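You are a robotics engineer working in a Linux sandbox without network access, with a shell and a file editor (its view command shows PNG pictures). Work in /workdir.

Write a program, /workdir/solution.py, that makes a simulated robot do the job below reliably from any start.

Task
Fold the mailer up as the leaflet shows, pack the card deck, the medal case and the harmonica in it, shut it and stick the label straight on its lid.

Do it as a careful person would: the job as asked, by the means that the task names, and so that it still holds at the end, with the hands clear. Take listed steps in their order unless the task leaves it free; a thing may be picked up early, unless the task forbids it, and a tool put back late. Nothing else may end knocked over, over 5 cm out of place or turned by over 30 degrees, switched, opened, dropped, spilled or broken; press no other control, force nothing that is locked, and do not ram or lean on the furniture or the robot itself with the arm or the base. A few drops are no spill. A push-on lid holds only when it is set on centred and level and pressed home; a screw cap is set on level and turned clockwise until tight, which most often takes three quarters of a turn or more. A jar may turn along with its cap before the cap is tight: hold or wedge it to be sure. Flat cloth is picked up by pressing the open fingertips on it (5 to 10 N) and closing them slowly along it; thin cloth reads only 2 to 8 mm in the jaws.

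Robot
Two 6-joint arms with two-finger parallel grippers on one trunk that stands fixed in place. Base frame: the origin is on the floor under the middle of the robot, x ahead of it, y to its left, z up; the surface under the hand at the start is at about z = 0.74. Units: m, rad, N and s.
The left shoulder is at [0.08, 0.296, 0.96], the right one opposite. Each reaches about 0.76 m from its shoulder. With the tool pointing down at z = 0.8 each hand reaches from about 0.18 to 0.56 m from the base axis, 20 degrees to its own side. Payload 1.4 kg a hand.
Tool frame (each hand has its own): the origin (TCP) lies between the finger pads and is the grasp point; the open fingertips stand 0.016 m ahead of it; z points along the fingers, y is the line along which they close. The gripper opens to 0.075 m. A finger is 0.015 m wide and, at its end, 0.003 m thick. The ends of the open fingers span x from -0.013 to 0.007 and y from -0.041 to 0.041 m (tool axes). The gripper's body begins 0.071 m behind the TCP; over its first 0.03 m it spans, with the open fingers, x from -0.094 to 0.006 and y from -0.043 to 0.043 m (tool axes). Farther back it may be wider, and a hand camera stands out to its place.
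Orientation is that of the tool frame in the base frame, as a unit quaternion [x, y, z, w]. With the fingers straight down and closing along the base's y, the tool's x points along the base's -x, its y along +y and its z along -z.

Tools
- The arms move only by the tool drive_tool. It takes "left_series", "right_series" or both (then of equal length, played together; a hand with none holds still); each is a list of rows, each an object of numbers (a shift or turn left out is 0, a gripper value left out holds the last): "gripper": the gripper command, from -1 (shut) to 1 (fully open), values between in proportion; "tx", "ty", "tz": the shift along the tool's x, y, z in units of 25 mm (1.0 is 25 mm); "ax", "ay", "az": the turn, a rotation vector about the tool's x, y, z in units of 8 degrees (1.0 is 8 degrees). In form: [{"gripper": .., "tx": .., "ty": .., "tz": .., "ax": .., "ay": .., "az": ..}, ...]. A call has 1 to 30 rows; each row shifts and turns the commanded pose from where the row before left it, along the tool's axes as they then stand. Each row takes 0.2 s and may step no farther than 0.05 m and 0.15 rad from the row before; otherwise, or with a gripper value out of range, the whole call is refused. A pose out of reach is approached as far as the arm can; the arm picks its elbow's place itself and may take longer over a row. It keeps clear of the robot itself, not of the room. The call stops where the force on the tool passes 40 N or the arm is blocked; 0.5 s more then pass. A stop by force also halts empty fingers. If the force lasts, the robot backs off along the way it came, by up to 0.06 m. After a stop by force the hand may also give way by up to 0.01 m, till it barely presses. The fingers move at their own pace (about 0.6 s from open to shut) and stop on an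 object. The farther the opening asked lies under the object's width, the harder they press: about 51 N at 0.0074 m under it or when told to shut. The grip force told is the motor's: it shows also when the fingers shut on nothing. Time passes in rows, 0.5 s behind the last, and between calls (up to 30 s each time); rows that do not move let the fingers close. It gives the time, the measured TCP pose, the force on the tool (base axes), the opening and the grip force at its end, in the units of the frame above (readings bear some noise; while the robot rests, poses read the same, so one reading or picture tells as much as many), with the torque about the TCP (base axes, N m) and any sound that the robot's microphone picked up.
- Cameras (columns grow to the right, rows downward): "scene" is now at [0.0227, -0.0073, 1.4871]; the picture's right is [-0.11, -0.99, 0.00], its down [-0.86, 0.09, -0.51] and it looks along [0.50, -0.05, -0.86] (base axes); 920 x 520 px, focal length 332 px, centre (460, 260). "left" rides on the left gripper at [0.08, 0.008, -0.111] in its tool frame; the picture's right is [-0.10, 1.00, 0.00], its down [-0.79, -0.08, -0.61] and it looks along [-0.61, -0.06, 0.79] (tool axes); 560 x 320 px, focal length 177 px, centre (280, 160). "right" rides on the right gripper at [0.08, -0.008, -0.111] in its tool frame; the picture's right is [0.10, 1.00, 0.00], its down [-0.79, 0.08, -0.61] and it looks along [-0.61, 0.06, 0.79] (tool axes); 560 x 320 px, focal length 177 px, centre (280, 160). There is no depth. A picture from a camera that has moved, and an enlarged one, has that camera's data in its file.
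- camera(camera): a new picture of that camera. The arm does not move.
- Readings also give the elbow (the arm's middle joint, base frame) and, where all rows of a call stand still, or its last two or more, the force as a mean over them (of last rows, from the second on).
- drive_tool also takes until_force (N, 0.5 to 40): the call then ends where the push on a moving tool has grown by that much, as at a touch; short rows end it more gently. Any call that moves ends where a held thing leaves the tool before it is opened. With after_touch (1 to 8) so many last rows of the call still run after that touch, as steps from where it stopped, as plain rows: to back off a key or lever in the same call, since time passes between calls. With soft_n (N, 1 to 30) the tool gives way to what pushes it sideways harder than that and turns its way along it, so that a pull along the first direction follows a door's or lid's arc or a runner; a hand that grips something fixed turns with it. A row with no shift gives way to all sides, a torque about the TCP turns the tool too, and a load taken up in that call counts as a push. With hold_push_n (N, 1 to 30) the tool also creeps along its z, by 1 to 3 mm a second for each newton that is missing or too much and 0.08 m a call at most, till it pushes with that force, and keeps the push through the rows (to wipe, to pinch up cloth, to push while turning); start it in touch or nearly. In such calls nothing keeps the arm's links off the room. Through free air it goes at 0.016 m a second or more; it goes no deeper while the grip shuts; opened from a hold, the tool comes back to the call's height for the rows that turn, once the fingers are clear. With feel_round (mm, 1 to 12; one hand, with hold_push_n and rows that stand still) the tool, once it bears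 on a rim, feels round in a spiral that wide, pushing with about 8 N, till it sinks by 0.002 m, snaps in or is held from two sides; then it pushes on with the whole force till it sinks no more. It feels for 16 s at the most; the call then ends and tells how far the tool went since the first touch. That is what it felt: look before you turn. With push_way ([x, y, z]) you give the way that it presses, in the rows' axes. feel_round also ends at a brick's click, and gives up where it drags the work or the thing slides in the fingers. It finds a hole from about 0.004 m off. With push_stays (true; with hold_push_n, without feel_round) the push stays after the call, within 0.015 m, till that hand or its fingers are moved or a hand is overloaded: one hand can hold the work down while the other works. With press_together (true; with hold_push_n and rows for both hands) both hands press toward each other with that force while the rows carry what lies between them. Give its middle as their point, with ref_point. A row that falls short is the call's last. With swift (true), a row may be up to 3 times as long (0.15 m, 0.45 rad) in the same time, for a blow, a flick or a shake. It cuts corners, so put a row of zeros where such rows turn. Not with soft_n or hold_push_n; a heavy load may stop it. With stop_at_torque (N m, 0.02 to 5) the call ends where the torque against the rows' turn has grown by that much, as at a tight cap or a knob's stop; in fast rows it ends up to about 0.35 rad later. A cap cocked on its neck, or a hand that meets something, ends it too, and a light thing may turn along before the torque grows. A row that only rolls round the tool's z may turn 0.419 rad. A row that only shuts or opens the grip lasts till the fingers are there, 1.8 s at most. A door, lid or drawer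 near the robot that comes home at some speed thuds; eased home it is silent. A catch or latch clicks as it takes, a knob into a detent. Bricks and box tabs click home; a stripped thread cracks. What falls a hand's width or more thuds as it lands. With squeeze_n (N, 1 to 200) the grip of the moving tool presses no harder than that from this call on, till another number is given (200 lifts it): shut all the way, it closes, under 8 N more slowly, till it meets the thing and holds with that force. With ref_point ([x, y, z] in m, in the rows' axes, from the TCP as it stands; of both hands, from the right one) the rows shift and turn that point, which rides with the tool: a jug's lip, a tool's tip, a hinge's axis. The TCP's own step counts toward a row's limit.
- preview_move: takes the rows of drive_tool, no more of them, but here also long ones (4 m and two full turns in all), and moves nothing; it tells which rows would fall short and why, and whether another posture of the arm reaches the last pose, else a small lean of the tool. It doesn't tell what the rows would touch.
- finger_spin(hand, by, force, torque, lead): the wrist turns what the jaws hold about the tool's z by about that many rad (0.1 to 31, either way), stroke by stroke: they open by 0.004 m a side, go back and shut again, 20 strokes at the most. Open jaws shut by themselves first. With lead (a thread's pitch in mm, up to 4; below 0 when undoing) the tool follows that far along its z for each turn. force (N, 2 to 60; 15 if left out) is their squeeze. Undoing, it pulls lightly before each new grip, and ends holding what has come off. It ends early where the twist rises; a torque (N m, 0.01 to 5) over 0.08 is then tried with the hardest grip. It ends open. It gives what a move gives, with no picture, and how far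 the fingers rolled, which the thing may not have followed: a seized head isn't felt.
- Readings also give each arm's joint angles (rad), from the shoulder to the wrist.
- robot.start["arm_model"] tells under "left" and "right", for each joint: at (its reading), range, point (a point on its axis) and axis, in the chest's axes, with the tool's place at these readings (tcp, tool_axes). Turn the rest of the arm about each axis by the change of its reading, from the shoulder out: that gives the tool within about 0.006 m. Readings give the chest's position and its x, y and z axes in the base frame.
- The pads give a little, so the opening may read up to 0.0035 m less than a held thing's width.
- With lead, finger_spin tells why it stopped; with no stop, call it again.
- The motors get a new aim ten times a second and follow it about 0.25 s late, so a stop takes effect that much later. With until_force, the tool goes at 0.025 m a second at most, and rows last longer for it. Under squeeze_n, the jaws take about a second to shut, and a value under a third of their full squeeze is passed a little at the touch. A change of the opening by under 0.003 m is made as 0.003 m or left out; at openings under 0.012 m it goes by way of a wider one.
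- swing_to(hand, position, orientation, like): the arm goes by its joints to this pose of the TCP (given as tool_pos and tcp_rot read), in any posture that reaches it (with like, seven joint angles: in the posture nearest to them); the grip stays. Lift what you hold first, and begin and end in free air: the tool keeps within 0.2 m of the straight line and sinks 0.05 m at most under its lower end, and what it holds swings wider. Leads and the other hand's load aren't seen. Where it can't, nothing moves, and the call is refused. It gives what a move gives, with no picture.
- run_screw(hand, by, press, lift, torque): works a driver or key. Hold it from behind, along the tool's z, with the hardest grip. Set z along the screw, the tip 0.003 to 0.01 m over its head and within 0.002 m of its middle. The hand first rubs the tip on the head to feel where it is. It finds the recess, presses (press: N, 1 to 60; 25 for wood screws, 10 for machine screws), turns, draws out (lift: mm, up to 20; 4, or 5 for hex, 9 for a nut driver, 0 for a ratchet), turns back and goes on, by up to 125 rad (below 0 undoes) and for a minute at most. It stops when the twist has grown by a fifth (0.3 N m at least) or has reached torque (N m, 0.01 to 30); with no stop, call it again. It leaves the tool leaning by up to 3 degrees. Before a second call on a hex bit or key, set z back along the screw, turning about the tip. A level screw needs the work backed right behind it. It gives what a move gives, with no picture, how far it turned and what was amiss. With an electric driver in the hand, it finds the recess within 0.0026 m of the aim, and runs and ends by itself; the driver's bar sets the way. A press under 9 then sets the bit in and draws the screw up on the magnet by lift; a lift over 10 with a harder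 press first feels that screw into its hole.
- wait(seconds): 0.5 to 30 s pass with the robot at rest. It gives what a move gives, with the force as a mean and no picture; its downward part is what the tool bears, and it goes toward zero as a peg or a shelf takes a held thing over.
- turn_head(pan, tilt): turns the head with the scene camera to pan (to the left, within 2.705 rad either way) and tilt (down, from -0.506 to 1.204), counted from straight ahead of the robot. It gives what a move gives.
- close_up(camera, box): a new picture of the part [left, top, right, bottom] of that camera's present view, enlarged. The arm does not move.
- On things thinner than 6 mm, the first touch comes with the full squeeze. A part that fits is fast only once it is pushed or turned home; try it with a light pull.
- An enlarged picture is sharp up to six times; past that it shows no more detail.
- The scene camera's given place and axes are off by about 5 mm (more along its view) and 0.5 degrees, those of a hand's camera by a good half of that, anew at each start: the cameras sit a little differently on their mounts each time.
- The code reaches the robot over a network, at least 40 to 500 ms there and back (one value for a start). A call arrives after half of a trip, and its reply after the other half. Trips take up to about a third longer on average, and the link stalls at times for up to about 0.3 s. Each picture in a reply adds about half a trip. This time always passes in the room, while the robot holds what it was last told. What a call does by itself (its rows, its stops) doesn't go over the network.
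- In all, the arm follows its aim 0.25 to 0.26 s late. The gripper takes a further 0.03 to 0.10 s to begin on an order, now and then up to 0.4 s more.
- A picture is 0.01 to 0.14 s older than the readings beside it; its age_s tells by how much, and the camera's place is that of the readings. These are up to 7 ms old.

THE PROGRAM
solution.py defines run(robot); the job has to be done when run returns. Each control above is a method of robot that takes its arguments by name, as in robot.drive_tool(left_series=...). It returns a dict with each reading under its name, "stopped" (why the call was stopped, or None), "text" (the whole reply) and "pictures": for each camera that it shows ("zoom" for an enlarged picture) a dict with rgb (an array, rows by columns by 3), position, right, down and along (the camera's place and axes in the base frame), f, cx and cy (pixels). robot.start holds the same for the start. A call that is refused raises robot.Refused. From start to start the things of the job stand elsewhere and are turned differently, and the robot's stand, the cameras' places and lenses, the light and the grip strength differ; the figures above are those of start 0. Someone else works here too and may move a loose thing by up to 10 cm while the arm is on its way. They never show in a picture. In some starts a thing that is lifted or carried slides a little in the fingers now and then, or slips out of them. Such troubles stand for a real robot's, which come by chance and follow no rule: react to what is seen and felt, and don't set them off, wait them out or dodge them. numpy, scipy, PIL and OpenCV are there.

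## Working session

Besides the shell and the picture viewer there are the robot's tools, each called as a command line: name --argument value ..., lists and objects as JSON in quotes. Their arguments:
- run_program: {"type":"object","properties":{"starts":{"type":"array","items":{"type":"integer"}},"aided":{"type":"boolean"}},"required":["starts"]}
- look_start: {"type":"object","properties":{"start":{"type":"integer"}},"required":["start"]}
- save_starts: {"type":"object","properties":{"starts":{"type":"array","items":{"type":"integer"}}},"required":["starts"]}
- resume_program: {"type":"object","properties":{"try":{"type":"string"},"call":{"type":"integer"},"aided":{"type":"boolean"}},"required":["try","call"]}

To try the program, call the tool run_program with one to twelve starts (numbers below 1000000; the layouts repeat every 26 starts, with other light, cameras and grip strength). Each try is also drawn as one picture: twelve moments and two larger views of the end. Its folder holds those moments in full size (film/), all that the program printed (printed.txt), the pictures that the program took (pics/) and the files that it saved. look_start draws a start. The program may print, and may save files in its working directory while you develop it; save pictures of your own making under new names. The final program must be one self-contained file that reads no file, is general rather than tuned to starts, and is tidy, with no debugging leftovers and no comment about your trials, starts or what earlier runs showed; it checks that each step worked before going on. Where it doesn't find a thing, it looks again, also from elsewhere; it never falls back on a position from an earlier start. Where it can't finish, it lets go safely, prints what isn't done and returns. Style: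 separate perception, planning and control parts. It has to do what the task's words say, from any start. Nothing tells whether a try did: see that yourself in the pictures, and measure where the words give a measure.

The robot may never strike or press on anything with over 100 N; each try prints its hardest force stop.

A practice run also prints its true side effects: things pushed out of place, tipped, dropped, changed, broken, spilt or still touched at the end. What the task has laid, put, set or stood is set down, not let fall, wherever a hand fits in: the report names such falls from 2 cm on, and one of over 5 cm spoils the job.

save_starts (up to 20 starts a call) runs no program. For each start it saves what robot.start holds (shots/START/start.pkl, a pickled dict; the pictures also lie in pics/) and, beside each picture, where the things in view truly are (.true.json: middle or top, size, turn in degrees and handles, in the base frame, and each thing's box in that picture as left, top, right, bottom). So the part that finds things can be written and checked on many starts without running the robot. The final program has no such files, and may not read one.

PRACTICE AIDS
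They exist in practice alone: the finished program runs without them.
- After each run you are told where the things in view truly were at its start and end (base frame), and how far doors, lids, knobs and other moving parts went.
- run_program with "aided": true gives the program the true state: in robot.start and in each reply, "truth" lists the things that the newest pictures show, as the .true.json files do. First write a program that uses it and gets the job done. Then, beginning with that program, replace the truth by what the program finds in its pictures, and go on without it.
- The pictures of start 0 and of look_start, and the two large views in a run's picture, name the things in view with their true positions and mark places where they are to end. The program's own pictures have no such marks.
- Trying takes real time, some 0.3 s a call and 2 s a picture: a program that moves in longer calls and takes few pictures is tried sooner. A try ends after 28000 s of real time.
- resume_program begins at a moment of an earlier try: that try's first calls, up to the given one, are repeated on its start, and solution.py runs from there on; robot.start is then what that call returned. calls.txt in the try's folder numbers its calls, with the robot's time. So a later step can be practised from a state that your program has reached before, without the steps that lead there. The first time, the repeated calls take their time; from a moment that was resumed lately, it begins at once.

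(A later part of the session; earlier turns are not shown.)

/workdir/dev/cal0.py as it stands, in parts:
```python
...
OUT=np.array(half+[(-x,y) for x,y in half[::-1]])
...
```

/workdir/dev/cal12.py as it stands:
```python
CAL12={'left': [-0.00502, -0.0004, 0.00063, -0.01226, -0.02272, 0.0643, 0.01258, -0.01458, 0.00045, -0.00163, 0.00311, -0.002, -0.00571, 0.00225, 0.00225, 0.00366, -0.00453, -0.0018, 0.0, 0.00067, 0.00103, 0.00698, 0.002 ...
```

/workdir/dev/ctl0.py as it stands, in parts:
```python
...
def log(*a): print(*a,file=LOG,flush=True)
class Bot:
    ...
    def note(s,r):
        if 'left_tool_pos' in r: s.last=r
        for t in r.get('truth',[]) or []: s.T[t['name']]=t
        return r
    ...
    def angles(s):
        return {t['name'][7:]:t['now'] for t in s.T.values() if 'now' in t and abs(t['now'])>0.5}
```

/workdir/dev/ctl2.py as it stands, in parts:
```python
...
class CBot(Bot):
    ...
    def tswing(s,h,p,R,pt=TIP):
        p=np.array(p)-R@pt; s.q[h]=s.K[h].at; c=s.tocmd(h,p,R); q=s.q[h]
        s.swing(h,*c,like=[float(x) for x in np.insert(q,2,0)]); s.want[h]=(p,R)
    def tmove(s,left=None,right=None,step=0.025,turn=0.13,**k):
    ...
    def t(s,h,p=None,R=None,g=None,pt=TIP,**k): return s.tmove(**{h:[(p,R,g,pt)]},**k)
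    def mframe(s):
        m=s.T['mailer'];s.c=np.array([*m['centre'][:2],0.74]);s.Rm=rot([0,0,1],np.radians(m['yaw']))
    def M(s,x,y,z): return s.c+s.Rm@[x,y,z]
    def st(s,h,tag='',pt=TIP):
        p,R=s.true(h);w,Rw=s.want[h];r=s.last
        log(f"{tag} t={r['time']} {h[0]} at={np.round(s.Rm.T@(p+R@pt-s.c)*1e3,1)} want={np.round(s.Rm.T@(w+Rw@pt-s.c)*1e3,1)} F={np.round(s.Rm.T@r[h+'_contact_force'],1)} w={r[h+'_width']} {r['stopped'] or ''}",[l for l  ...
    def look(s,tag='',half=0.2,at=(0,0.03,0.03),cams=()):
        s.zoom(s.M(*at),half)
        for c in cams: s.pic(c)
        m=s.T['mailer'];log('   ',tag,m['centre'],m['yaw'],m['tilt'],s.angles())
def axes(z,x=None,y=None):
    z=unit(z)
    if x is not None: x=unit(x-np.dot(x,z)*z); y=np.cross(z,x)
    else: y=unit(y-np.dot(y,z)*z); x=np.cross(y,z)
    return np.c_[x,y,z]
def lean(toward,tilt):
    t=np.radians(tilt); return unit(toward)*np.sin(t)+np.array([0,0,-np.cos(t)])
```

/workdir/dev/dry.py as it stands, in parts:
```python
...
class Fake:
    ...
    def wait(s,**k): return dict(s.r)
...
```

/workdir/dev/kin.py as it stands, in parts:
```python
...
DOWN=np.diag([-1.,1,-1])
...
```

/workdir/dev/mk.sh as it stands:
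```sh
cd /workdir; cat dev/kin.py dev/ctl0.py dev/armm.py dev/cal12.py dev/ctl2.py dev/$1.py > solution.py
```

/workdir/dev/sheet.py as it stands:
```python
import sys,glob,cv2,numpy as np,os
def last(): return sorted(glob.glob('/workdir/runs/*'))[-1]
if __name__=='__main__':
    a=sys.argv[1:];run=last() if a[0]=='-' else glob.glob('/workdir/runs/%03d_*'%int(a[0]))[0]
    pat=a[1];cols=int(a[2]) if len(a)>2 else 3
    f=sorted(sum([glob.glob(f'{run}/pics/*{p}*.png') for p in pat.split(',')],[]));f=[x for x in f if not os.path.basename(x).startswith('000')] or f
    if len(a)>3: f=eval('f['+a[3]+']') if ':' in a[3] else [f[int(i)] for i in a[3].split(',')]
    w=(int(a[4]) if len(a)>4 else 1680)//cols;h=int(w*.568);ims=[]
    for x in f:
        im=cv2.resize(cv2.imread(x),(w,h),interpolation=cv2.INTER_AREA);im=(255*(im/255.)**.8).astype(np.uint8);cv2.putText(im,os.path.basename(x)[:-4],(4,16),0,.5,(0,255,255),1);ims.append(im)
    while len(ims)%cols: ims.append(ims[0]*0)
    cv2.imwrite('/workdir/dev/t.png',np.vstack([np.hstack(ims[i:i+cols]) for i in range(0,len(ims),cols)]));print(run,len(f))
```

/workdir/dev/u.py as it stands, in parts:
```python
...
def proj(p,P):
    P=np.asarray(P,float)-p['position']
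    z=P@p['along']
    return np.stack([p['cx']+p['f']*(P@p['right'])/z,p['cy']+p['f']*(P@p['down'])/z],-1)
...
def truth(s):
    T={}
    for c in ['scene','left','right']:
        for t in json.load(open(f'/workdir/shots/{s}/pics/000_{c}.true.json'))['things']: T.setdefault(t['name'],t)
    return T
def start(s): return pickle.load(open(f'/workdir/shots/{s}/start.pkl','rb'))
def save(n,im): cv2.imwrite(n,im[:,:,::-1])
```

run_program --starts '[12]' --aided true

```text
start 12: the program ran to its end; ended at 147 s after 60 calls; force stops 0; side effects: keepsake box is still touched; picture: runs/014_start12/film.png
truly, at the start (base frame, m): mailer middle [0.41, 0.033, 0.741], turned -87.0 degrees; card deck middle [0.47, 0.441, 0.748], turned -139.0 degrees; mailer inside top [0.414, 0.033, 0.743], turned -87.0 degrees; medal case middle [0.597, 0.334, 0.748], turned -174.0 degrees; harmonica middle [0.296, -0.266, 0.748], turned -151.0 degrees; label middle [0.524, -0.319, 0.815], turned -88.0 degrees; mailer left front ear middle [0.31, 0.15, 0.741], turned to -0.0 degrees (shut 90.0, open 0.0); mailer left wall top middle [0.402, 0.208, 0.741], turned to 0.0 degrees (shut 90.0, open 0.0); mailer left inner wall middle [0.4, 0.247, 0.741], turned to 0.0 degrees (shut 90.0, open 0.0); mailer left outer wall middle [0.403, 0.168, 0.741], turned to -0.0 degrees (shut 90.0, open 0.0); mailer right front ear middle [0.321, -0.093, 0.741], turned to -0.0 degrees (shut 90.0, open 0.0); mailer front wall middle [0.315, 0.029, 0.741], turned to -0.0 degrees (shut 90.0, open 0.0); mailer left back ear middle [0.498, 0.159, 0.741], turned to 0.0 degrees (shut 90.0, open 0.0); mailer right outer wall middle [0.416, -0.102, 0.741], turned to -0.0 degrees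 (shut 90.0, open 0.0); mailer right wall top middle [0.418, -0.142, 0.741], turned to 0.0 degrees (shut 90.0, open 0.0); mailer back wall middle [0.505, 0.037, 0.741], turned to -0.0 degrees (shut 90.0, open 0.0)
truly, at the end (base frame, m): mailer middle [0.41, 0.033, 0.741], turned -87.0 degrees; card deck middle [0.47, 0.441, 0.748], turned -139.0 degrees; mailer inside top [0.414, 0.033, 0.743], turned -87.0 degrees; medal case middle [0.597, 0.334, 0.748], turned -174.0 degrees; harmonica middle [0.296, -0.266, 0.748], turned -151.0 degrees; label middle [0.524, -0.319, 0.815], turned -88.0 degrees; mailer left outer wall middle [0.404, 0.168, 0.741], turned to -0.0 degrees (shut 90.0, open 0.0); mailer left wall top middle [0.402, 0.206, 0.744], turned to 44.1 degrees (shut 90.0, open 0.0); mailer left inner wall middle [0.401, 0.23, 0.776], turned to 10.3 degrees (shut 90.0, open 0.0); mailer back wall middle [0.506, 0.037, 0.741], turned to 0.0 degrees (shut 90.0, open 0.0); mailer front wall middle [0.315, 0.028, 0.742], turned to 0.0 degrees (shut 90.0, open 0.0); mailer left back ear middle [0.499, 0.158, 0.742], turned to 0.0 degrees (shut 90.0, open 0.0); mailer right outer wall middle [0.416, -0.102, 0.742], turned to 0.0 degrees (shut 90.0, open 0.0); mailer left front ear middle [0.31, 0.15, 0.742], turned to 0.0 degrees (shut 90.0, open 0.0); mailer right back ear middle [0.51, -0.084, 0.742], turned to 0.0 degrees (shut 90.0, open 0.0); mailer right front ear middle [0.322, -0.093, 0.742], turned to 0.0 degrees (shut 90.0, open 0.0)
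truly, parts that move: mailer left front ear turns from 90 (shut) to 0 (open) degrees: -0 at the start, -0 to -0 on the way, 0 at the end; mailer left wall top turns from 90 (shut) to 0 (open) degrees: 0 at the start, 0 to 82.9 on the way, 44.1 at the end; mailer left inner wall turns from 90 (shut) to 0 (open) degrees: 0 at the start, 0 to 24.2 on the way, 10.3 at the end; mailer left outer wall turns from 90 (shut) to 0 (open) degrees: -0 at the start, -0 to 12.7 on the way, -0 at the end; mailer right front ear turns from 90 (shut) to 0 (open) degrees: -0 at the start, -0 to -0 on the way, 0 at the end; mailer front wall turns from 90 (shut) to 0 (open) degrees: -0 at the start, -0 to -0 on the way, 0 at the end; mailer left back ear turns from 90 (shut) to 0 (open) degrees: 0 at the start, 0 to 0 on the way, 0 at the end; mailer right outer wall turns from 90 (shut) to 0 (open) degrees: -0 at the start, -0 to -0 on the way, 0 at the end
```

```bash
cd /workdir; cut -c1-200 $(ls -d runs/* | tail -1)/log.txt
```

```text
UNREACH right [0.412 0.013 0.856] 0.0059 [0.64 1.2  0.44 1.54 1.53 0.65]
hold t=7.2 r at=[19.8 -0.4  0.2] want=[ 20.  -0. -40.] F=[ 1.4 -0.3 13. ] w=0.0  
lift t=17.9 l at=[-238.6    1.8   34.8] want=[-212.    0.   36.] F=[-6.3  0.6  0. ] w=0.0749  
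     [0.41, 0.033, 0.741] -87.0 0 {'left wall top': 12.2, 'left inner wall': 12.1, 'left outer wall': 1.8}
    rest [0.41, 0.033, 0.741] -87.0 0 {}
lift t=32.5 l at=[-230.1    1.5   46. ] want=[-203.    0.   45.] F=[-5.9  1.2  1.8] w=0.0749  
     [0.41, 0.033, 0.741] -87.0 0 {'left wall top': 19.1, 'left inner wall': 19.7}
    rest [0.41, 0.033, 0.741] -87.0 0 {'left wall top': 4.8, 'left inner wall': 5.3}
lift t=48.0 l at=[-208.8    1.9   52.9] want=[-195.   -0.   52.] F=[-1.9 -1.4  0.2] w=0.0749  
     [0.41, 0.033, 0.741] -87.0 0 {'left wall top': 34.0, 'left inner wall': 24.2, 'left outer wall': 1.4}
    rest [0.41, 0.033, 0.741] -87.0 0 {'left wall top': 13.9, 'left inner wall': 9.1}
fold 50 t=58.4 l at=[-218.1   -0.8   43. ] want=[-211.4   -0.    44.8] F=[-2.5  0.4 -0.7] w=0.0749  
     [0.41, 0.033, 0.741] -87.0 0 {'left wall top': 25.7, 'left inner wall': 17.2, 'left outer wall': 3.0}
    rest [0.41, 0.033, 0.741] -87.0 0 {'left wall top': 15.3, 'left inner wall': 10.8}
fold 70 t=65.8 l at=[-204.3   -1.9   54.2] want=[-195.8    0.    53.9] F=[-3.4 -5.6  0.7] w=0.0749  
     [0.41, 0.033, 0.741] -87.0 0 {'left wall top': 34.0, 'left inner wall': 23.0, 'left outer wall': 4.2}
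    rest [0.41, 0.033, 0.741] -87.0 0 {'left wall top': 18.9, 'left inner wall': 12.4}
fold 90 t=74.1 l at=[-183.4   -0.1   61. ] want=[-178.    0.   57.] F=[-2.9 -1.9  0.4] w=0.0749  
     [0.41, 0.033, 0.741] -87.0 0 {'left wall top': 40.8, 'left inner wall': 23.6, 'left outer wall': 12.7}
    rest [0.41, 0.033, 0.741] -87.0 0 {'left wall top': 23.6, 'left inner wall': 12.9, 'left outer wall': 2.8}
fold 110 t=83.1 l at=[-168.6    0.2   59.1] want=[-160.2    0.    53.9] F=[-4.8 -4.9  1.6] w=0.0749  
     [0.41, 0.033, 0.741] -87.0 0 {'left wall top': 62.7, 'left inner wall': 23.5, 'left outer wall': 8.2}
    rest [0.41, 0.033, 0.741] -87.0 0 {'left wall top': 32.2, 'left inner wall': 10.9, 'left outer wall': 1.0}
fold 130 t=92.9 l at=[-160.4    6.1   58.2] want=[-144.6   -0.    44.8] F=[-5.4 -2.8  2.6] w=0.0749  
     [0.41, 0.033, 0.741] -87.0 0 {'left wall top': 77.5, 'left inner wall': 19.9, 'left outer wall': 4.9}
    rest [0.41, 0.033, 0.741] -87.0 0 {'left wall top': 41.4, 'left inner wall': 10.5, 'left outer wall': 0.7}
fold 150 t=102.9 l at=[-157.8    6.6   58.2] want=[-133.    0.   31.] F=[-4.9 -1.6  1.7] w=0.0749  
     [0.41, 0.033, 0.741] -87.0 0 {'left wall top': 82.9, 'left inner wall': 18.5, 'left outer wall': 3.1}
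    rest [0.41, 0.033, 0.741] -87.0 0 {'left wall top': 44.1, 'left inner wall': 10.4, 'left outer wall': 0.6}
fold 170 t=113.8 l at=[-149.5   13.5   59.1] want=[-126.8   -0.    14. ] F=[-3.4 -0.2  1.9] w=0.0749  
     [0.41, 0.033, 0.741] -87.0 0 {'left wall top': 44.1, 'left inner wall': 10.4}
    rest [0.41, 0.033, 0.741] -87.0 0 {'left wall top': 44.1, 'left inner wall': 10.4}
    30s [0.41, 0.033, 0.741] -87.0 0 {'left wall top': 44.1, 'left inner wall': 10.3}
```

```bash
cd /workdir; cat > dev/e3.py <<'E'
np.set_printoptions(suppress=True)
def run(robot):
    b=CBot(robot,CAL12);b.note(robot.start);b.mframe();M=b.M;Rm=b.Rm
    H,O='left','right'
    b.tswing(H,M(-.1,-.15,.15),DOWN)
    b.tswing(O,M(.08,-.01,.08),DOWN)
    b.t(O,M(.075,-.01,.015),g=-1);b.t(O,M(.075,-.01,-.04),step=.005);b.st(O,'hold')
    Rl=lambda t:Rm@axes(lean([0,1,0],t),x=np.array([-1.,0,0]))
    R=Rl(12);sg=1 if R[2,1]<0 else -1
    pt=np.array([.001,sg*.025,.016]);g=.05/.075*2-1
    X=-.06
    def arc(a,r): a=np.radians(a);return M(X,-.059-r*np.cos(a),.003+r*np.sin(a))
    def path(a0,a1,r0,r1=None):
        n=int(abs(a1-a0)/5)+2
        return [(arc(a,r),Rl(float(np.interp(a,[14,45,90,130],[12,25,12,5]))),None,pt) for a,r in zip(np.linspace(a0,a1,n),np.linspace(r0,r1 or r0,n))]
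    b.t(H,M(X,-.138,.02),R,g,pt)
    b.t(H,M(X,-.138,-.005),pt=pt,step=.005);b.st(H,'down',pt)
    b.t(H,M(X,-.108,-.004),pt=pt,step=.005);b.st(H,'push',pt)
    for z in (-.002,0,.002,.005,.01,.02):
        b.t(H,M(X,-.108+max(z,0)*.2,z),pt=pt,step=.002);b.st(H,'lift',pt)
    b.look(cams=[H])
    if b.angles().get('front wall',0)<3: return
    b.tmove(left=path(22,60,.05,.055));b.st(H,'fold',pt);b.look(cams=[H])
    b.tmove(left=path(60,15,.055));b.look('rest')
    b.t(O,M(.075,-.01,.015));b.t(O,M(.075,.04,.015));b.t(O,M(.075,.04,-.04),step=.005);b.st(O,'hold')
    prev=15
    for a,w in ((90,0),(90,30),(120,0),(150,0),(175,0),(190,0),(190,30)):
        b.tmove(left=path(prev,a,.052));b.st(H,f'fold {a}',pt);b.look()
        if w: robot.wait(seconds=w);b.look('held')
        prev=max(5,a*.5-22)
        b.tmove(left=path(a,prev,.052));b.look('rest')
    robot.wait(seconds=30);b.look('30s')
E
sh dev/mk.sh e3; python3 dev/dry.py 12
```

```text
0 unreachable
```

run_program --starts '[12]' --aided true

```text
start 12: the program ran to its end; ended at 23 s after 15 calls; force stops 0; side effects: keepsake box is still touched; picture: runs/015_start12/film.png
truly, at the start (base frame, m): mailer middle [0.41, 0.033, 0.741], turned -87.0 degrees; card deck middle [0.47, 0.441, 0.748], turned -139.0 degrees; mailer inside top [0.414, 0.033, 0.743], turned -87.0 degrees; medal case middle [0.597, 0.334, 0.748], turned -174.0 degrees; harmonica middle [0.296, -0.266, 0.748], turned -151.0 degrees; label middle [0.524, -0.319, 0.815], turned -88.0 degrees; mailer left front ear middle [0.31, 0.15, 0.741], turned to -0.0 degrees (shut 90.0, open 0.0); mailer left wall top middle [0.402, 0.208, 0.741], turned to 0.0 degrees (shut 90.0, open 0.0); mailer left inner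 wall middle [0.4, 0.247, 0.741], turned to 0.0 degrees (shut 90.0, open 0.0); mailer left outer wall middle [0.403, 0.168, 0.741], turned to -0.0 degrees (shut 90.0, open 0.0); mailer right front ear middle [0.321, -0.093, 0.741], turned to -0.0 degrees (shut 90.0, open 0.0); mailer front wall middle [0.315, 0.029, 0.741], turned to -0.0 degrees (shut 90.0, open 0.0); mailer left back ear middle [0.498, 0.159, 0.741], turned to 0.0 degrees (shut 90.0, open 0.0); mailer right outer wall middle [0.416, -0.102, 0.741], turned to -0.0 degrees (shut 90.0, open 0.0); mailer right wall top middle [0.418, -0.142, 0.741], turned to 0.0 degrees (shut 90.0, open 0.0); mailer back wall middle [0.505, 0.037, 0.741], turned to -0.0 degrees (shut 90.0, open 0.0)
truly, at the end (base frame, m): mailer middle [0.413, 0.034, 0.741], turned -89.0 degrees; card deck middle [0.47, 0.441, 0.748], turned -139.0 degrees; mailer inside top [0.417, 0.034, 0.743], turned -89.0 degrees; medal case middle [0.597, 0.334, 0.748], turned -174.0 degrees; harmonica middle [0.296, -0.266, 0.748], turned -151.0 degrees; label middle [0.524, -0.319, 0.815], turned -88.0 degrees; mailer right outer wall middle [0.415, -0.101, 0.742], turned to 0.0 degrees (shut 90.0, open 0.0); mailer front wall middle [0.318, 0.033, 0.742], turned to 1.0 degrees (shut 90.0, open 0.0); mailer left front ear middle [0.317, 0.154, 0.742], turned to 0.0 degrees (shut 90.0, open 0.0); mailer right wall top middle [0.416, -0.141, 0.742], turned to -0.0 degrees (shut 90.0, open 0.0); mailer right front ear middle [0.321, -0.089, 0.742], turned to 0.0 degrees (shut 90.0, open 0.0); mailer right back ear middle [0.509, -0.086, 0.742], turned to 0.0 degrees (shut 90.0, open 0.0); mailer back wall middle [0.509, 0.036, 0.741], turned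 to 0.0 degrees (shut 90.0, open 0.0); mailer left outer wall middle [0.411, 0.169, 0.742], turned to 0.0 degrees (shut 90.0, open 0.0); mailer right inner wall middle [0.417, -0.18, 0.742], turned to -0.0 degrees (shut 90.0, open 0.0); mailer left wall top middle [0.41, 0.209, 0.742], turned to 0.0 degrees (shut 90.0, open 0.0)
truly, parts that move: mailer left front ear turns from 90 (shut) to 0 (open) degrees: -0 at the start, -0 to -0 on the way, 0 at the end; mailer left wall top turns from 90 (shut) to 0 (open) degrees: 0 at the start, 0 to 0 on the way, 0 at the end; mailer left inner wall turns from 90 (shut) to 0 (open) degrees: 0 at the start, 0 to 0 on the way, 0 at the end; mailer left outer wall turns from 90 (shut) to 0 (open) degrees: -0 at the start, -0 to -0 on the way, 0 at the end; mailer right front ear turns from 90 (shut) to 0 (open) degrees: -0 at the start, -0 to -0 on the way, 0 at the end; mailer front wall turns from 90 (shut) to 0 (open) degrees: -0 at the start, -0 to 3.1 on the way, 1 at the end; mailer left back ear turns from 90 (shut) to 0 (open) degrees: 0 at the start, 0 to 0 on the way, 0 at the end; mailer right outer wall turns from 90 (shut) to 0 (open) degrees: -0 at the start, -0 to -0 on the way, 0 at the end
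```

```bash
cd /workdir; cut -c1-200 $(ls -d runs/* | tail -1)/log.txt; python3 dev/sheet.py - zoom,left,right 5
```

```text
hold t=7.0 r at=[75.7 -8.   0.2] want=[ 75. -10. -40.] F=[ 3.8 -5.4 14.4] w=0.0  
down t=12.0 l at=[ -59.  -136.9   -1.6] want=[ -60. -138.   -5.] F=[-1.4 -0.4  3.7] w=0.0499  
push t=14.2 l at=[ -61.3 -129.2   -2.2] want=[ -60. -108.   -4.] F=[-0.9 -5.4  3.7] w=0.0504  
lift t=15.3 l at=[ -63.1 -126.5   -1.6] want=[ -60. -108.   -2.] F=[-1.1 -3.   0.7] w=0.0502  
lift t=16.4 l at=[ -63.5 -126.    -1.3] want=[ -60. -108.    0.] F=[-1.4 -3.4 -0.4] w=0.0502  
lift t=17.6 l at=[ -63.7 -125.8   -1.2] want=[ -60.  -107.6    2. ] F=[-1.3 -3.6 -0.9] w=0.0502  
lift t=18.7 l at=[ -64.5 -125.1   -0. ] want=[ -60. -107.    5.] F=[ 0.1 -1.6 -1.4] w=0.0502  
lift t=20.0 l at=[ -65.  -123.9    3.2] want=[ -60. -106.   10.] F=[ 2.5 -0.1 -3. ] w=0.0502  
lift t=22.0 l at=[ -59.3 -108.3   16.8] want=[ -60. -104.   20.] F=[ 0.3 -0.  -0.9] w=0.0499  
     [0.413, 0.034, 0.741] -89.0 0 {'front wall': 1.0}
/workdir/runs/015_start12 2
```

View /workdir/dev/t.png

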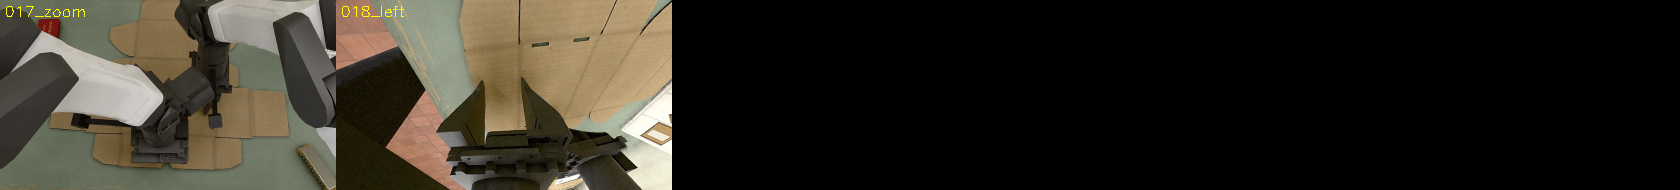

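```bash
cd /workdir; cat > dev/e3.py <<'E'
np.set_printoptions(suppress=True)
def run(robot):
    b=CBot(robot,CAL12);b.note(robot.start);b.mframe();M=b.M;Rm=b.Rm
    H,O='left','right'
    X=.025
    b.tswing(H,M(-.1,-.15,.15),DOWN)
    b.tswing(O,M(.06,.02,.06),DOWN)
    b.t(O,M(X+.01,.02,.015),b.Rm@axes(lean([-1,0,0],8),x=np.array([1.,-.6,0])),g=-1);b.t(O,M(X+.01,.02,-.055),step=.005);b.st(O,'hold')
    h0=M(X+.01,.02,-.055)
    Rl=lambda t:Rm@axes(lean([0,1,0],t),x=np.array([-1.,0,0]))
    R=Rl(12);sg=1 if R[2,1]<0 else -1
    pt=np.array([.001,sg*.025,.016]);g=.05/.075*2-1
    for tilt,push,step in ((12,.04,.003),(3,.025,.003),(3,.04,.003),(3,.04,.008),(8,.055,.003),(20,.04,.003)):
        b.mframe();log('TRY',tilt,push,step)
        b.t(H,M(X,-.138,.02),Rl(tilt),g,pt)
        b.t(H,M(X,-.138,-.004),pt=pt,step=.005);b.st(H,'down',pt)
        b.tmove(left=[(M(X,-.1315+push,-.004),None,None,pt)],right=[(h0+b.Rm@[0,-push*.6,0],)],step=.005);b.st(H,'push',pt)
        for z in (.008,.02):
            b.t(H,M(X,-.1315+push+z*.1,z),pt=pt,step=step);b.st(H,'lift',pt)
        b.look()
        b.tmove(left=[(M(X,-.145,.012),None,None,pt)],right=[(h0,)],step=.008)
        b.t(H,M(X,-.145,.02),pt=pt);b.look('rest')
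E
sh dev/mk.sh e3; python3 dev/dry.py 12
```

```text
0 unreachable
```

run_program --starts '[12]' --aided true

```text
start 12: the program ran to its end; ended at 83 s after 58 calls; force stops 0; side effects: keepsake box is still touched; picture: runs/016_start12/film.png
truly, at the start (base frame, m): mailer middle [0.41, 0.033, 0.741], turned -87.0 degrees; card deck middle [0.47, 0.441, 0.748], turned -139.0 degrees; mailer inside top [0.414, 0.033, 0.743], turned -87.0 degrees; medal case middle [0.597, 0.334, 0.748], turned -174.0 degrees; harmonica middle [0.296, -0.266, 0.748], turned -151.0 degrees; label middle [0.524, -0.319, 0.815], turned -88.0 degrees; mailer left front ear middle [0.31, 0.15, 0.741], turned to -0.0 degrees (shut 90.0, open 0.0); mailer left wall top middle [0.402, 0.208, 0.741], turned to 0.0 degrees (shut 90.0, open 0.0); mailer left inner wall middle [0.4, 0.247, 0.741], turned to 0.0 degrees (shut 90.0, open 0.0); mailer left outer wall middle [0.403, 0.168, 0.741], turned to -0.0 degrees (shut 90.0, open 0.0); mailer right front ear middle [0.321, -0.093, 0.741], turned to -0.0 degrees (shut 90.0, open 0.0); mailer front wall middle [0.315, 0.029, 0.741], turned to -0.0 degrees (shut 90.0, open 0.0); mailer left back ear middle [0.498, 0.159, 0.741], turned to 0.0 degrees (shut 90.0, open 0.0); mailer right outer wall middle [0.416, -0.102, 0.741], turned to -0.0 degrees (shut 90.0, open 0.0); mailer right wall top middle [0.418, -0.142, 0.741], turned to 0.0 degrees (shut 90.0, open 0.0); mailer back wall middle [0.505, 0.037, 0.741], turned to -0.0 degrees (shut 90.0, open 0.0)
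truly, at the end (base frame, m): mailer middle [0.41, 0.033, 0.741], turned -87.0 degrees; card deck middle [0.47, 0.441, 0.748], turned -139.0 degrees; mailer inside top [0.414, 0.033, 0.743], turned -87.0 degrees; medal case middle [0.597, 0.334, 0.748], turned -174.0 degrees; harmonica middle [0.296, -0.266, 0.748], turned -151.0 degrees; label middle [0.524, -0.319, 0.815], turned -88.0 degrees; mailer back wall middle [0.505, 0.038, 0.741], turned to 0.0 degrees (shut 90.0, open 0.0); mailer right outer wall middle [0.416, -0.102, 0.741], turned to 0.0 degrees (shut 90.0, open 0.0); mailer right back ear middle [0.51, -0.084, 0.741], turned to 0.0 degrees (shut 90.0, open 0.0); mailer front wall middle [0.315, 0.029, 0.741], turned to 0.0 degrees (shut 90.0, open 0.0); mailer right wall top middle [0.418, -0.141, 0.741], turned to -0.0 degrees (shut 90.0, open 0.0); mailer right front ear middle [0.322, -0.092, 0.741], turned to 0.0 degrees (shut 90.0, open 0.0); mailer left front ear middle [0.31, 0.15, 0.742], turned to -0.0 degrees (shut 90.0, open 0.0); mailer lid middle [0.599, 0.042, 0.741], turned to -0.0 degrees (shut 90.0, open 0.0); mailer left back ear middle [0.498, 0.159, 0.741], turned to 0.0 degrees (shut 90.0, open 0.0); mailer left outer wall middle [0.404, 0.168, 0.741], turned to 0.0 degrees (shut 90.0, open 0.0)
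truly, parts that move: mailer left front ear turns from 90 (shut) to 0 (open) degrees: -0 at the start, -0 to -0 on the way, -0 at the end; mailer left wall top turns from 90 (shut) to 0 (open) degrees: 0 at the start, 0 to 0 on the way, -0 at the end; mailer left inner wall turns from 90 (shut) to 0 (open) degrees: 0 at the start, 0 to 0 on the way, 0 at the end; mailer left outer wall turns from 90 (shut) to 0 (open) degrees: -0 at the start, -0 to -0 on the way, 0 at the end; mailer right front ear turns from 90 (shut) to 0 (open) degrees: -0 at the start, -0 to -0 on the way, 0 at the end; mailer front wall turns from 90 (shut) to 0 (open) degrees: -0 at the start, -0 to -0 on the way, 0 at the end; mailer left back ear turns from 90 (shut) to 0 (open) degrees: 0 at the start, 0 to 0 on the way, 0 at the end; mailer right outer wall turns from 90 (shut) to 0 (open) degrees: -0 at the start, -0 to -0 on the way, 0 at the end
```

```bash
cd /workdir; cut -c1-200 $(ls -d runs/* | tail -1)/log.txt; python3 dev/sheet.py - zoom,left,right 3 0:3
```

```text
hold t=8.8 r at=[34.7 21.   0. ] want=[ 35.  20. -55.] F=[ 3.9 -5.9 17.3] w=0.0  
TRY 12 0.04 0.003
down t=12.3 l at=[ -34.  -146.5   83.7] want=[  25. -138.   -4.] F=[0.4 0.5 0.2] w=0.0499  
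push t=13.9 l at=[ -44.  -139.5   79.9] want=[ 25.  -91.5  -4. ] F=[ 0.5 -0.3 -0.2] w=0.0499  
lift t=15.7 l at=[ -47.4 -139.7   89.5] want=[ 25.  -90.7   8. ] F=[-0.4  0.1 -1.7] w=0.0499  
lift t=17.4 l at=[ -50.  -138.7  101. ] want=[ 25.  -89.5  20. ] F=[-0.5  0.3 -1.4] w=0.0499  
     [0.41, 0.033, 0.741] -87.0 0 {}
    rest [0.41, 0.033, 0.741] -87.0 0 {}
TRY 3 0.025 0.003
down t=23.3 l at=[ -34.4 -145.3   87.6] want=[  25. -138.   -4.] F=[-0.1 -0.7  1.7] w=0.0499  
push t=25.4 l at=[ -58.1 -127.8   82.6] want=[  25.  -106.5   -4. ] F=[-0.3 -1.4  1.1] w=0.0499  
lift t=27.1 l at=[ -62.3 -127.7   90.7] want=[  25.  -105.7    8. ] F=[-0.5 -1.1 -1.2] w=0.0499  
lift t=28.9 l at=[ -65.6 -127.6  102.2] want=[  25.  -104.5   20. ] F=[ 0.9  0.4 -0.8] w=0.0499  
     [0.41, 0.033, 0.741] -87.0 0 {}
    rest [0.41, 0.033, 0.741] -87.0 0 {}
TRY 3 0.04 0.003
down t=34.9 l at=[ -35.  -145.9   87.5] want=[  25. -138.   -4.] F=[2.6 2.1 0.4] w=0.0499  
push t=37.7 l at=[ -72.2 -118.3   81.2] want=[ 25.  -91.5  -4. ] F=[-0.4 -1.1  1.1] w=0.0499  
lift t=39.4 l at=[ -75.  -118.5   89.4] want=[ 25.  -90.7   8. ] F=[ 0.3 -0.  -1.3] w=0.0499  
lift t=41.1 l at=[ -77.6 -118.5  101.5] want=[ 25.  -89.5  20. ] F=[-0.9 -3.5 -0.8] w=0.0499  
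     [0.41, 0.033, 0.741] -87.0 0 {}
    rest [0.41, 0.033, 0.741] -87.0 0 {}
TRY 3 0.04 0.008
down t=47.6 l at=[ -34.8 -146.5   86.9] want=[  25. -138.   -4.] F=[-0.2  0.6  1. ] w=0.0499  
push t=50.4 l at=[ -70.2 -119.2   81.1] want=[ 25.  -91.5  -4. ] F=[-0.4 -0.4 -1.1] w=0.0499  
lift t=51.5 l at=[ -73.2 -120.3   89.3] want=[ 25.  -90.7   8. ] F=[-2.2 -1.8 -1.1] w=0.0499  
lift t=52.6 l at=[ -76.7 -118.7  100.6] want=[ 25.  -89.5  20. ] F=[ 0.2 -0.2 -0.4] w=0.0499  
     [0.41, 0.033, 0.741] -87.0 0 {}
    rest [0.41, 0.033, 0.741] -87.0 0 {}
TRY 8 0.055 0.003
down t=59.1 l at=[ -33.3 -147.9   85.7] want=[  25. -138.   -4.] F=[-0.2  1.1  2.4] w=0.0499  
push t=62.5 l at=[ -83.  -111.1   77.1] want=[ 25.  -76.5  -4. ] F=[ 0.4 -0.4  0.4] w=0.0499  
lift t=64.2 l at=[ -85.9 -110.6   87.1] want=[ 25.  -75.7   8. ] F=[ 0.3 -0.5 -0.8] w=0.0499  
lift t=66.0 l at=[ -88.3 -109.8   98.9] want=[ 25.  -74.5  20. ] F=[-0.3  0.3  0. ] w=0.0499  
     [0.41, 0.033, 0.741] -87.0 0 {}
    rest [0.41, 0.033, 0.741] -87.0 0 {}
TRY 20 0.04 0.003
down t=72.3 l at=[ -32.7 -149.1  106.8] want=[  25. -138.   -4.] F=[-0.7  0.5  0. ] w=0.0499  
push t=75.1 l at=[ -67.9 -123.4   92.5] want=[ 25.  -91.5  -4. ] F=[ 0.9 -0.1  0.4] w=0.0499  
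lift t=76.8 l at=[ -71.9 -121.9  103. ] want=[ 25.  -90.7   8. ] F=[ 0.4  0.2 -0.5] w=0.0499  
lift t=78.5 l at=[ -76.1 -119.8  113.3] want=[ 25.  -89.5  20. ] F=[ 0.9  0.2 -1.1] w=0.0499  
     [0.41, 0.033, 0.741] -87.0 0 {}
    rest [0.41, 0.033, 0.741] -87.0 0 {}
/workdir/runs/016_start12 3
```

View /workdir/dev/t.png

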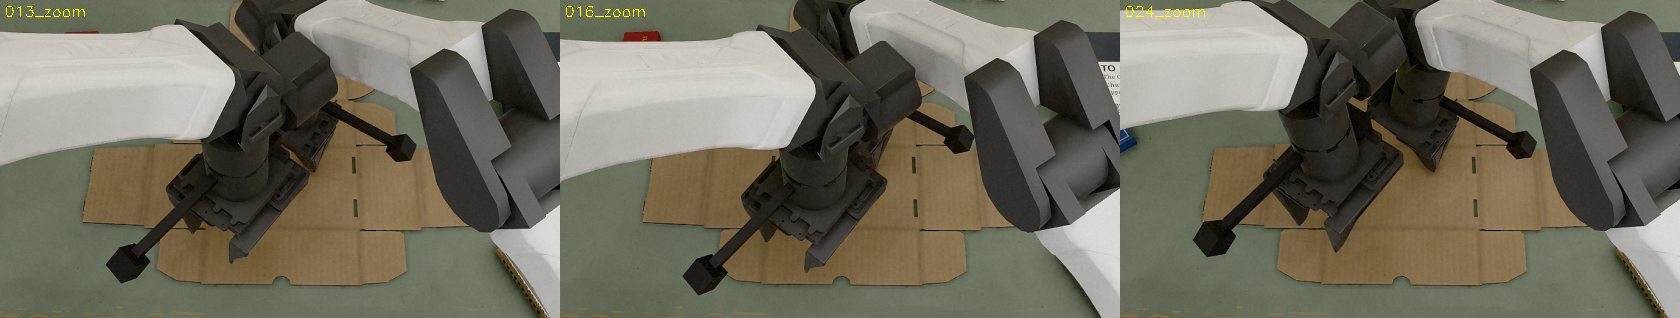

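```bash
cd /workdir; cat > dev/e3.py <<'E'
np.set_printoptions(suppress=True)
def run(robot):
    b=CBot(robot,CAL12);b.note(robot.start);b.mframe();M=b.M;Rm=b.Rm
    H,O='left','right'
    b.tswing(H,M(-.2,-.1,.15),DOWN)
    b.tswing(O,M(.16,-.04,.08),DOWN)
    b.t(O,M(.16,-.045,.015),g=-1);b.t(O,M(.16,-.045,-.055),step=.005);b.st(O,'hold')
    Rl=lambda t:Rm@axes(lean([1,0,0],t),x=np.array([0,-1.,0]))
    R=Rl(12);sg=1 if R[2,1]<0 else -1
    pt=np.array([.001,sg*.025,.016]);g=.05/.075*2-1
    Y=-.09
    def arc(a,r): a=np.radians(a);return M(-.095-r*np.cos(a),Y,.003+r*np.sin(a))
    def path(a0,a1,r0,r1=None):
        n=int(abs(a1-a0)/6)+2
        return [(arc(a,r),Rl(float(np.interp(a,[14,45,90,130],[12,25,15,12]))),None,pt) for a,r in zip(np.linspace(a0,a1,n),np.linspace(r0,r1 or r0,n))]
    b.t(H,M(-.156,Y,.02),R,g,pt)
    b.t(H,M(-.156,Y,-.005),pt=pt,step=.005);b.st(H,'down',pt)
    b.t(H,M(-.125,Y,-.004),pt=pt,step=.005);b.st(H,'push',pt)
    for z in (.004,.01,.02):
        b.t(H,M(-.125+max(z,0)*.2,Y,z),pt=pt,step=.003);b.st(H,'lift',pt)
    b.look(cams=[H])
    if b.angles().get('left front ear',0)<3: return
    b.tmove(left=path(33,60,.032,.04));b.st(H,'fold',pt);b.look(cams=[H])
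    b.tmove(left=path(60,15,.04,.06));b.look('rest')
    b.tmove(left=path(15,3,.06,.06));b.tmove(left=path(3,10,.06,.04))
    prev=10
    for a,w in ((90,0),(90,30),(120,0),(150,0),(175,0),(200,0),(200,30)):
        b.tmove(left=path(prev,a,.04));b.st(H,f'fold {a}',pt);b.look()
        if w: robot.wait(seconds=w);b.look('held')
        prev=max(5,a*.5-25)
        b.tmove(left=path(a,prev,.04));b.look('rest')
    robot.wait(seconds=30);b.look('30s')
E
sh dev/mk.sh e3; python3 dev/dry.py 12
```

```text
0 unreachable
```

run_program --starts '[12]' --aided true

```text
start 12: the program ran to its end; ended at 187 s after 53 calls; force stops 0; side effects: keepsake box right side is still touched; picture: runs/017_start12/film.png
truly, at the start (base frame, m): mailer middle [0.41, 0.033, 0.741], turned -87.0 degrees; card deck middle [0.47, 0.441, 0.748], turned -139.0 degrees; mailer inside top [0.414, 0.033, 0.743], turned -87.0 degrees; medal case middle [0.597, 0.334, 0.748], turned -174.0 degrees; harmonica middle [0.296, -0.266, 0.748], turned -151.0 degrees; label middle [0.524, -0.319, 0.815], turned -88.0 degrees; mailer left front ear middle [0.31, 0.15, 0.741], turned to -0.0 degrees (shut 90.0, open 0.0); mailer left wall top middle [0.402, 0.208, 0.741], turned to 0.0 degrees (shut 90.0, open 0.0); mailer left inner wall middle [0.4, 0.247, 0.741], turned to 0.0 degrees (shut 90.0, open 0.0); mailer left outer wall middle [0.403, 0.168, 0.741], turned to -0.0 degrees (shut 90.0, open 0.0); mailer right front ear middle [0.321, -0.093, 0.741], turned to -0.0 degrees (shut 90.0, open 0.0); mailer front wall middle [0.315, 0.029, 0.741], turned to -0.0 degrees (shut 90.0, open 0.0); mailer left back ear middle [0.498, 0.159, 0.741], turned to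 0.0 degrees (shut 90.0, open 0.0); mailer right outer wall middle [0.416, -0.102, 0.741], turned to -0.0 degrees (shut 90.0, open 0.0); mailer right wall top middle [0.418, -0.142, 0.741], turned to 0.0 degrees (shut 90.0, open 0.0); mailer back wall middle [0.505, 0.037, 0.741], turned to -0.0 degrees (shut 90.0, open 0.0)
truly, at the end (base frame, m): mailer middle [0.409, 0.034, 0.742], turned -87.0 degrees; card deck middle [0.47, 0.441, 0.748], turned -139.0 degrees; mailer inside top [0.413, 0.034, 0.743], turned -87.0 degrees; medal case middle [0.597, 0.334, 0.748], turned -174.0 degrees; harmonica middle [0.296, -0.266, 0.748], turned -151.0 degrees; label middle [0.524, -0.319, 0.815], turned -88.0 degrees; mailer left front ear middle [0.31, 0.117, 0.767], turned to 103.8 degrees (shut 90.0, open 0.0); mailer right wall top middle [0.418, -0.141, 0.741], turned to 0.7 degrees (shut 90.0, open 0.0); mailer right outer wall middle [0.416, -0.101, 0.741], turned to -0.1 degrees (shut 90.0, open 0.0); mailer right inner wall middle [0.42, -0.18, 0.742], turned to -0.0 degrees (shut 90.0, open 0.0); mailer right front ear middle [0.321, -0.092, 0.742], turned to 0.6 degrees (shut 90.0, open 0.0); mailer front wall middle [0.314, 0.029, 0.741], turned to 0.0 degrees (shut 90.0, open 0.0); mailer left outer wall middle [0.402, 0.169, 0.742], turned to 0.0 degrees (shut 90.0, open 0.0); mailer left wall top middle [0.399, 0.208, 0.742], turned to -0.0 degrees (shut 90.0, open 0.0); mailer right back ear middle [0.509, -0.083, 0.742], turned to 0.6 degrees (shut 90.0, open 0.0); mailer left inner wall middle [0.397, 0.248, 0.742], turned to -0.0 degrees (shut 90.0, open 0.0)
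truly, parts that move: mailer left front ear turns from 90 (shut) to 0 (open) degrees: -0 at the start, -0 to 172 on the way, 103.8 at the end; mailer left wall top turns from 90 (shut) to 0 (open) degrees: 0 at the start, 0 to 0 on the way, -0 at the end; mailer left inner wall turns from 90 (shut) to 0 (open) degrees: 0 at the start, 0 to 0 on the way, -0 at the end; mailer left outer wall turns from 90 (shut) to 0 (open) degrees: -0 at the start, -0 to -0 on the way, 0 at the end; mailer right front ear turns from 90 (shut) to 0 (open) degrees: -0 at the start, -0 to 0.6 on the way, 0.6 at the end; mailer front wall turns from 90 (shut) to 0 (open) degrees: -0 at the start, -0 to -0 on the way, 0 at the end; mailer left back ear turns from 90 (shut) to 0 (open) degrees: 0 at the start, 0 to 0 on the way, 0 at the end; mailer right outer wall turns from 90 (shut) to 0 (open) degrees: -0 at the start, -0.1 to 0.3 on the way, -0.1 at the end
```

```bash
cd /workdir; cut -c1-200 $(ls -d runs/* | tail -1)/log.txt
```

```text
hold t=7.3 r at=[161.  -42.6   0.1] want=[160. -45. -55.] F=[ 4.5 -3.4 27.7] w=0.0  
down t=11.2 l at=[-157.9  -87.8   -1.6] want=[-156.  -90.   -5.] F=[-0.9 -1.   5.5] w=0.0499  
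push t=13.3 l at=[-146.8  -90.4   -1.5] want=[-125.  -90.   -4.] F=[-6.9 -1.8  4.3] w=0.0504  
lift t=14.7 l at=[-146.8  -90.6   -0.3] want=[-124.2  -90.     4. ] F=[-5.6  0.9 -1.3] w=0.0504  
lift t=16.0 l at=[-146.1  -92.3    5.2] want=[-123.  -90.   10.] F=[-5.5  1.8 -1.6] w=0.0504  
lift t=17.5 l at=[-144.5  -92.7   15.6] want=[-121.  -90.   20.] F=[-4.8  0.9 -0.8] w=0.0504  
     [0.409, 0.033, 0.742] -87.0 0 {'left front ear': 15.7, 'right wall top': 0.7}
fold t=20.3 l at=[-134.6  -92.7   34.1] want=[-115.   -90.    37.6] F=[-5.4  0.1  1.8] w=0.0504  
     [0.408, 0.033, 0.742] -87.0 0 {'left front ear': 39.8, 'right wall top': 0.7}
    rest [0.408, 0.033, 0.742] -87.0 0 {'left front ear': 16.7, 'right wall top': 0.7}
fold 90 t=30.5 l at=[-100.4  -92.1   43.3] want=[-95. -90.  43.] F=[-1.7 -1.4  0.5] w=0.0502  
     [0.408, 0.033, 0.742] -87.0 0 {'left front ear': 82.1, 'right wall top': 0.7}
    rest [0.408, 0.033, 0.742] -87.0 0 {'left front ear': 41.2, 'right wall top': 0.7}
fold 90 t=37.9 l at=[-100.8  -91.9   42.6] want=[-95. -90.  43.] F=[-2.2  0.1 -0.8] w=0.0502  
     [0.409, 0.033, 0.742] -87.0 0 {'left front ear': 80.6, 'right wall top': 0.7}
    held [0.409, 0.033, 0.742] -87.0 0 {'left front ear': 81.5, 'right wall top': 0.7}
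    rest [0.409, 0.033, 0.742] -87.0 0 {'left front ear': 46.6, 'right wall top': 0.7}
fold 120 t=77.3 l at=[-80.3 -92.4  39.4] want=[-75.  -90.   37.6] F=[-1.6 -0.8  0.9] w=0.0502  
     [0.409, 0.033, 0.742] -87.0 0 {'left front ear': 109.7, 'right front ear': 0.6, 'right wall top': 0.7, 'right back ear': 0.6}
    rest [0.409, 0.033, 0.742] -87.0 0 {'left front ear': 56.9, 'right front ear': 0.6, 'right wall top': 0.7, 'right back ear': 0.6}
fold 150 t=86.9 l at=[-62.3 -91.6  25.7] want=[-60.4 -90.   23. ] F=[-2.4 -2.4  2.5] w=0.0499  
     [0.409, 0.033, 0.742] -87.0 0 {'left front ear': 141.1, 'right front ear': 0.6, 'right wall top': 0.7, 'right back ear': 0.6}
    rest [0.409, 0.034, 0.742] -87.0 0 {'left front ear': 74.9, 'right front ear': 0.6, 'right wall top': 0.7, 'right back ear': 0.6}
fold 175 t=97.1 l at=[-54.7 -89.9  10.8] want=[-55.2 -90.    6.5] F=[0.7 0.1 2.2] w=0.0499  
     [0.409, 0.034, 0.742] -87.0 0 {'left front ear': 165.2, 'right front ear': 0.6, 'right wall top': 0.7, 'right back ear': 0.6}
    rest [0.409, 0.034, 0.742] -87.0 0 {'left front ear': 89.0, 'right front ear': 0.6, 'right wall top': 0.7, 'right back ear': 0.6}
fold 200 t=108.1 l at=[-55.1 -88.7   6. ] want=[-57.4 -90.  -10.7] F=[0.2 1.8 9.6] w=0.0499  
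     [0.409, 0.034, 0.742] -87.0 0 {'left front ear': 172.0, 'right front ear': 0.6, 'right wall top': 0.7, 'right back ear': 0.6}
    rest [0.409, 0.034, 0.742] -87.0 0 {'left front ear': 98.9, 'right front ear': 0.6, 'right wall top': 0.7, 'right back ear': 0.6}
fold 200 t=119.1 l at=[-54.8 -89.1   5.7] want=[-57.4 -90.  -10.7] F=[-1.6 -1.7 10.8] w=0.0499  
     [0.409, 0.034, 0.742] -87.0 0 {'left front ear': 172.0, 'right front ear': 0.6, 'right wall top': 0.7, 'right back ear': 0.6}
    held [0.409, 0.034, 0.742] -87.0 0 {'left front ear': 172.0, 'right front ear': 0.6, 'right wall top': 0.7, 'right back ear': 0.6}
    rest [0.409, 0.034, 0.742] -87.0 0 {'left front ear': 103.8, 'right front ear': 0.6, 'right wall top': 0.7, 'right back ear': 0.6}
    30s [0.409, 0.034, 0.742] -87.0 0 {'left front ear': 103.8, 'right front ear': 0.6, 'right wall top': 0.7, 'right back ear': 0.6}
```

```bash
cd /workdir
cat > dev/lay.py <<'E'
import sys;sys.path.insert(0,'/workdir/dev')
from u import *
from cal0 import OUT
ims=[]
for s in range(26):
    T=truth(s);p=start(s)['pictures']['scene']
    res=.004
    xs=np.arange(.95,0,-res);ys=np.arange(.7,-.7,-res);Y,X=np.meshgrid(ys,xs)
    uv=proj(p,np.stack([X,Y,X*0+.74],-1)).astype(np.float32)-.5
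    im=cv2.remap(p['rgb'],uv[...,0],uv[...,1],cv2.INTER_LINEAR)
    im=(255*(im/255.)**.7).astype(np.uint8)
    px=lambda P:np.stack([(.7-P[:,1])/res,(.95-P[:,0])/res],1).astype(np.int32)
    def poly(P,t,c):
        a=np.radians(t['yaw']);R=np.array([[np.cos(a),-np.sin(a)],[np.sin(a),np.cos(a)]]);cv2.polylines(im,[px(P@R.T+t['centre'][:2])],True,c,1)
    poly(OUT,T['mailer'],(255,255,0))
    for n,c in(('card deck',(0,100,255)),('medal case',(255,0,0)),('harmonica',(255,255,255)),('label feeder',(255,0,255))):
        if n in T: poly(np.array([[1,1],[1,-1],[-1,-1],[-1,1]])*np.array(T[n]['size'][:2])/2,T[n],c)
    for y in(.3,-.3): cv2.circle(im,tuple(int(v) for v in px(np.array([[.06,y]]))[0]),int(.5/res),(0,255,255),1)
    cv2.putText(im,f"{s} yaw{T['mailer']['yaw']:.0f}",(4,16),0,.55,(255,255,255),2);ims.append(im)
while len(ims)%5: ims.append(ims[0]*0)
save('/workdir/dev/t.png',np.vstack([np.hstack(ims[i:i+5]) for i in range(0,len(ims),5)]))
E
python3 dev/lay.py
```

```text
(no output)
```

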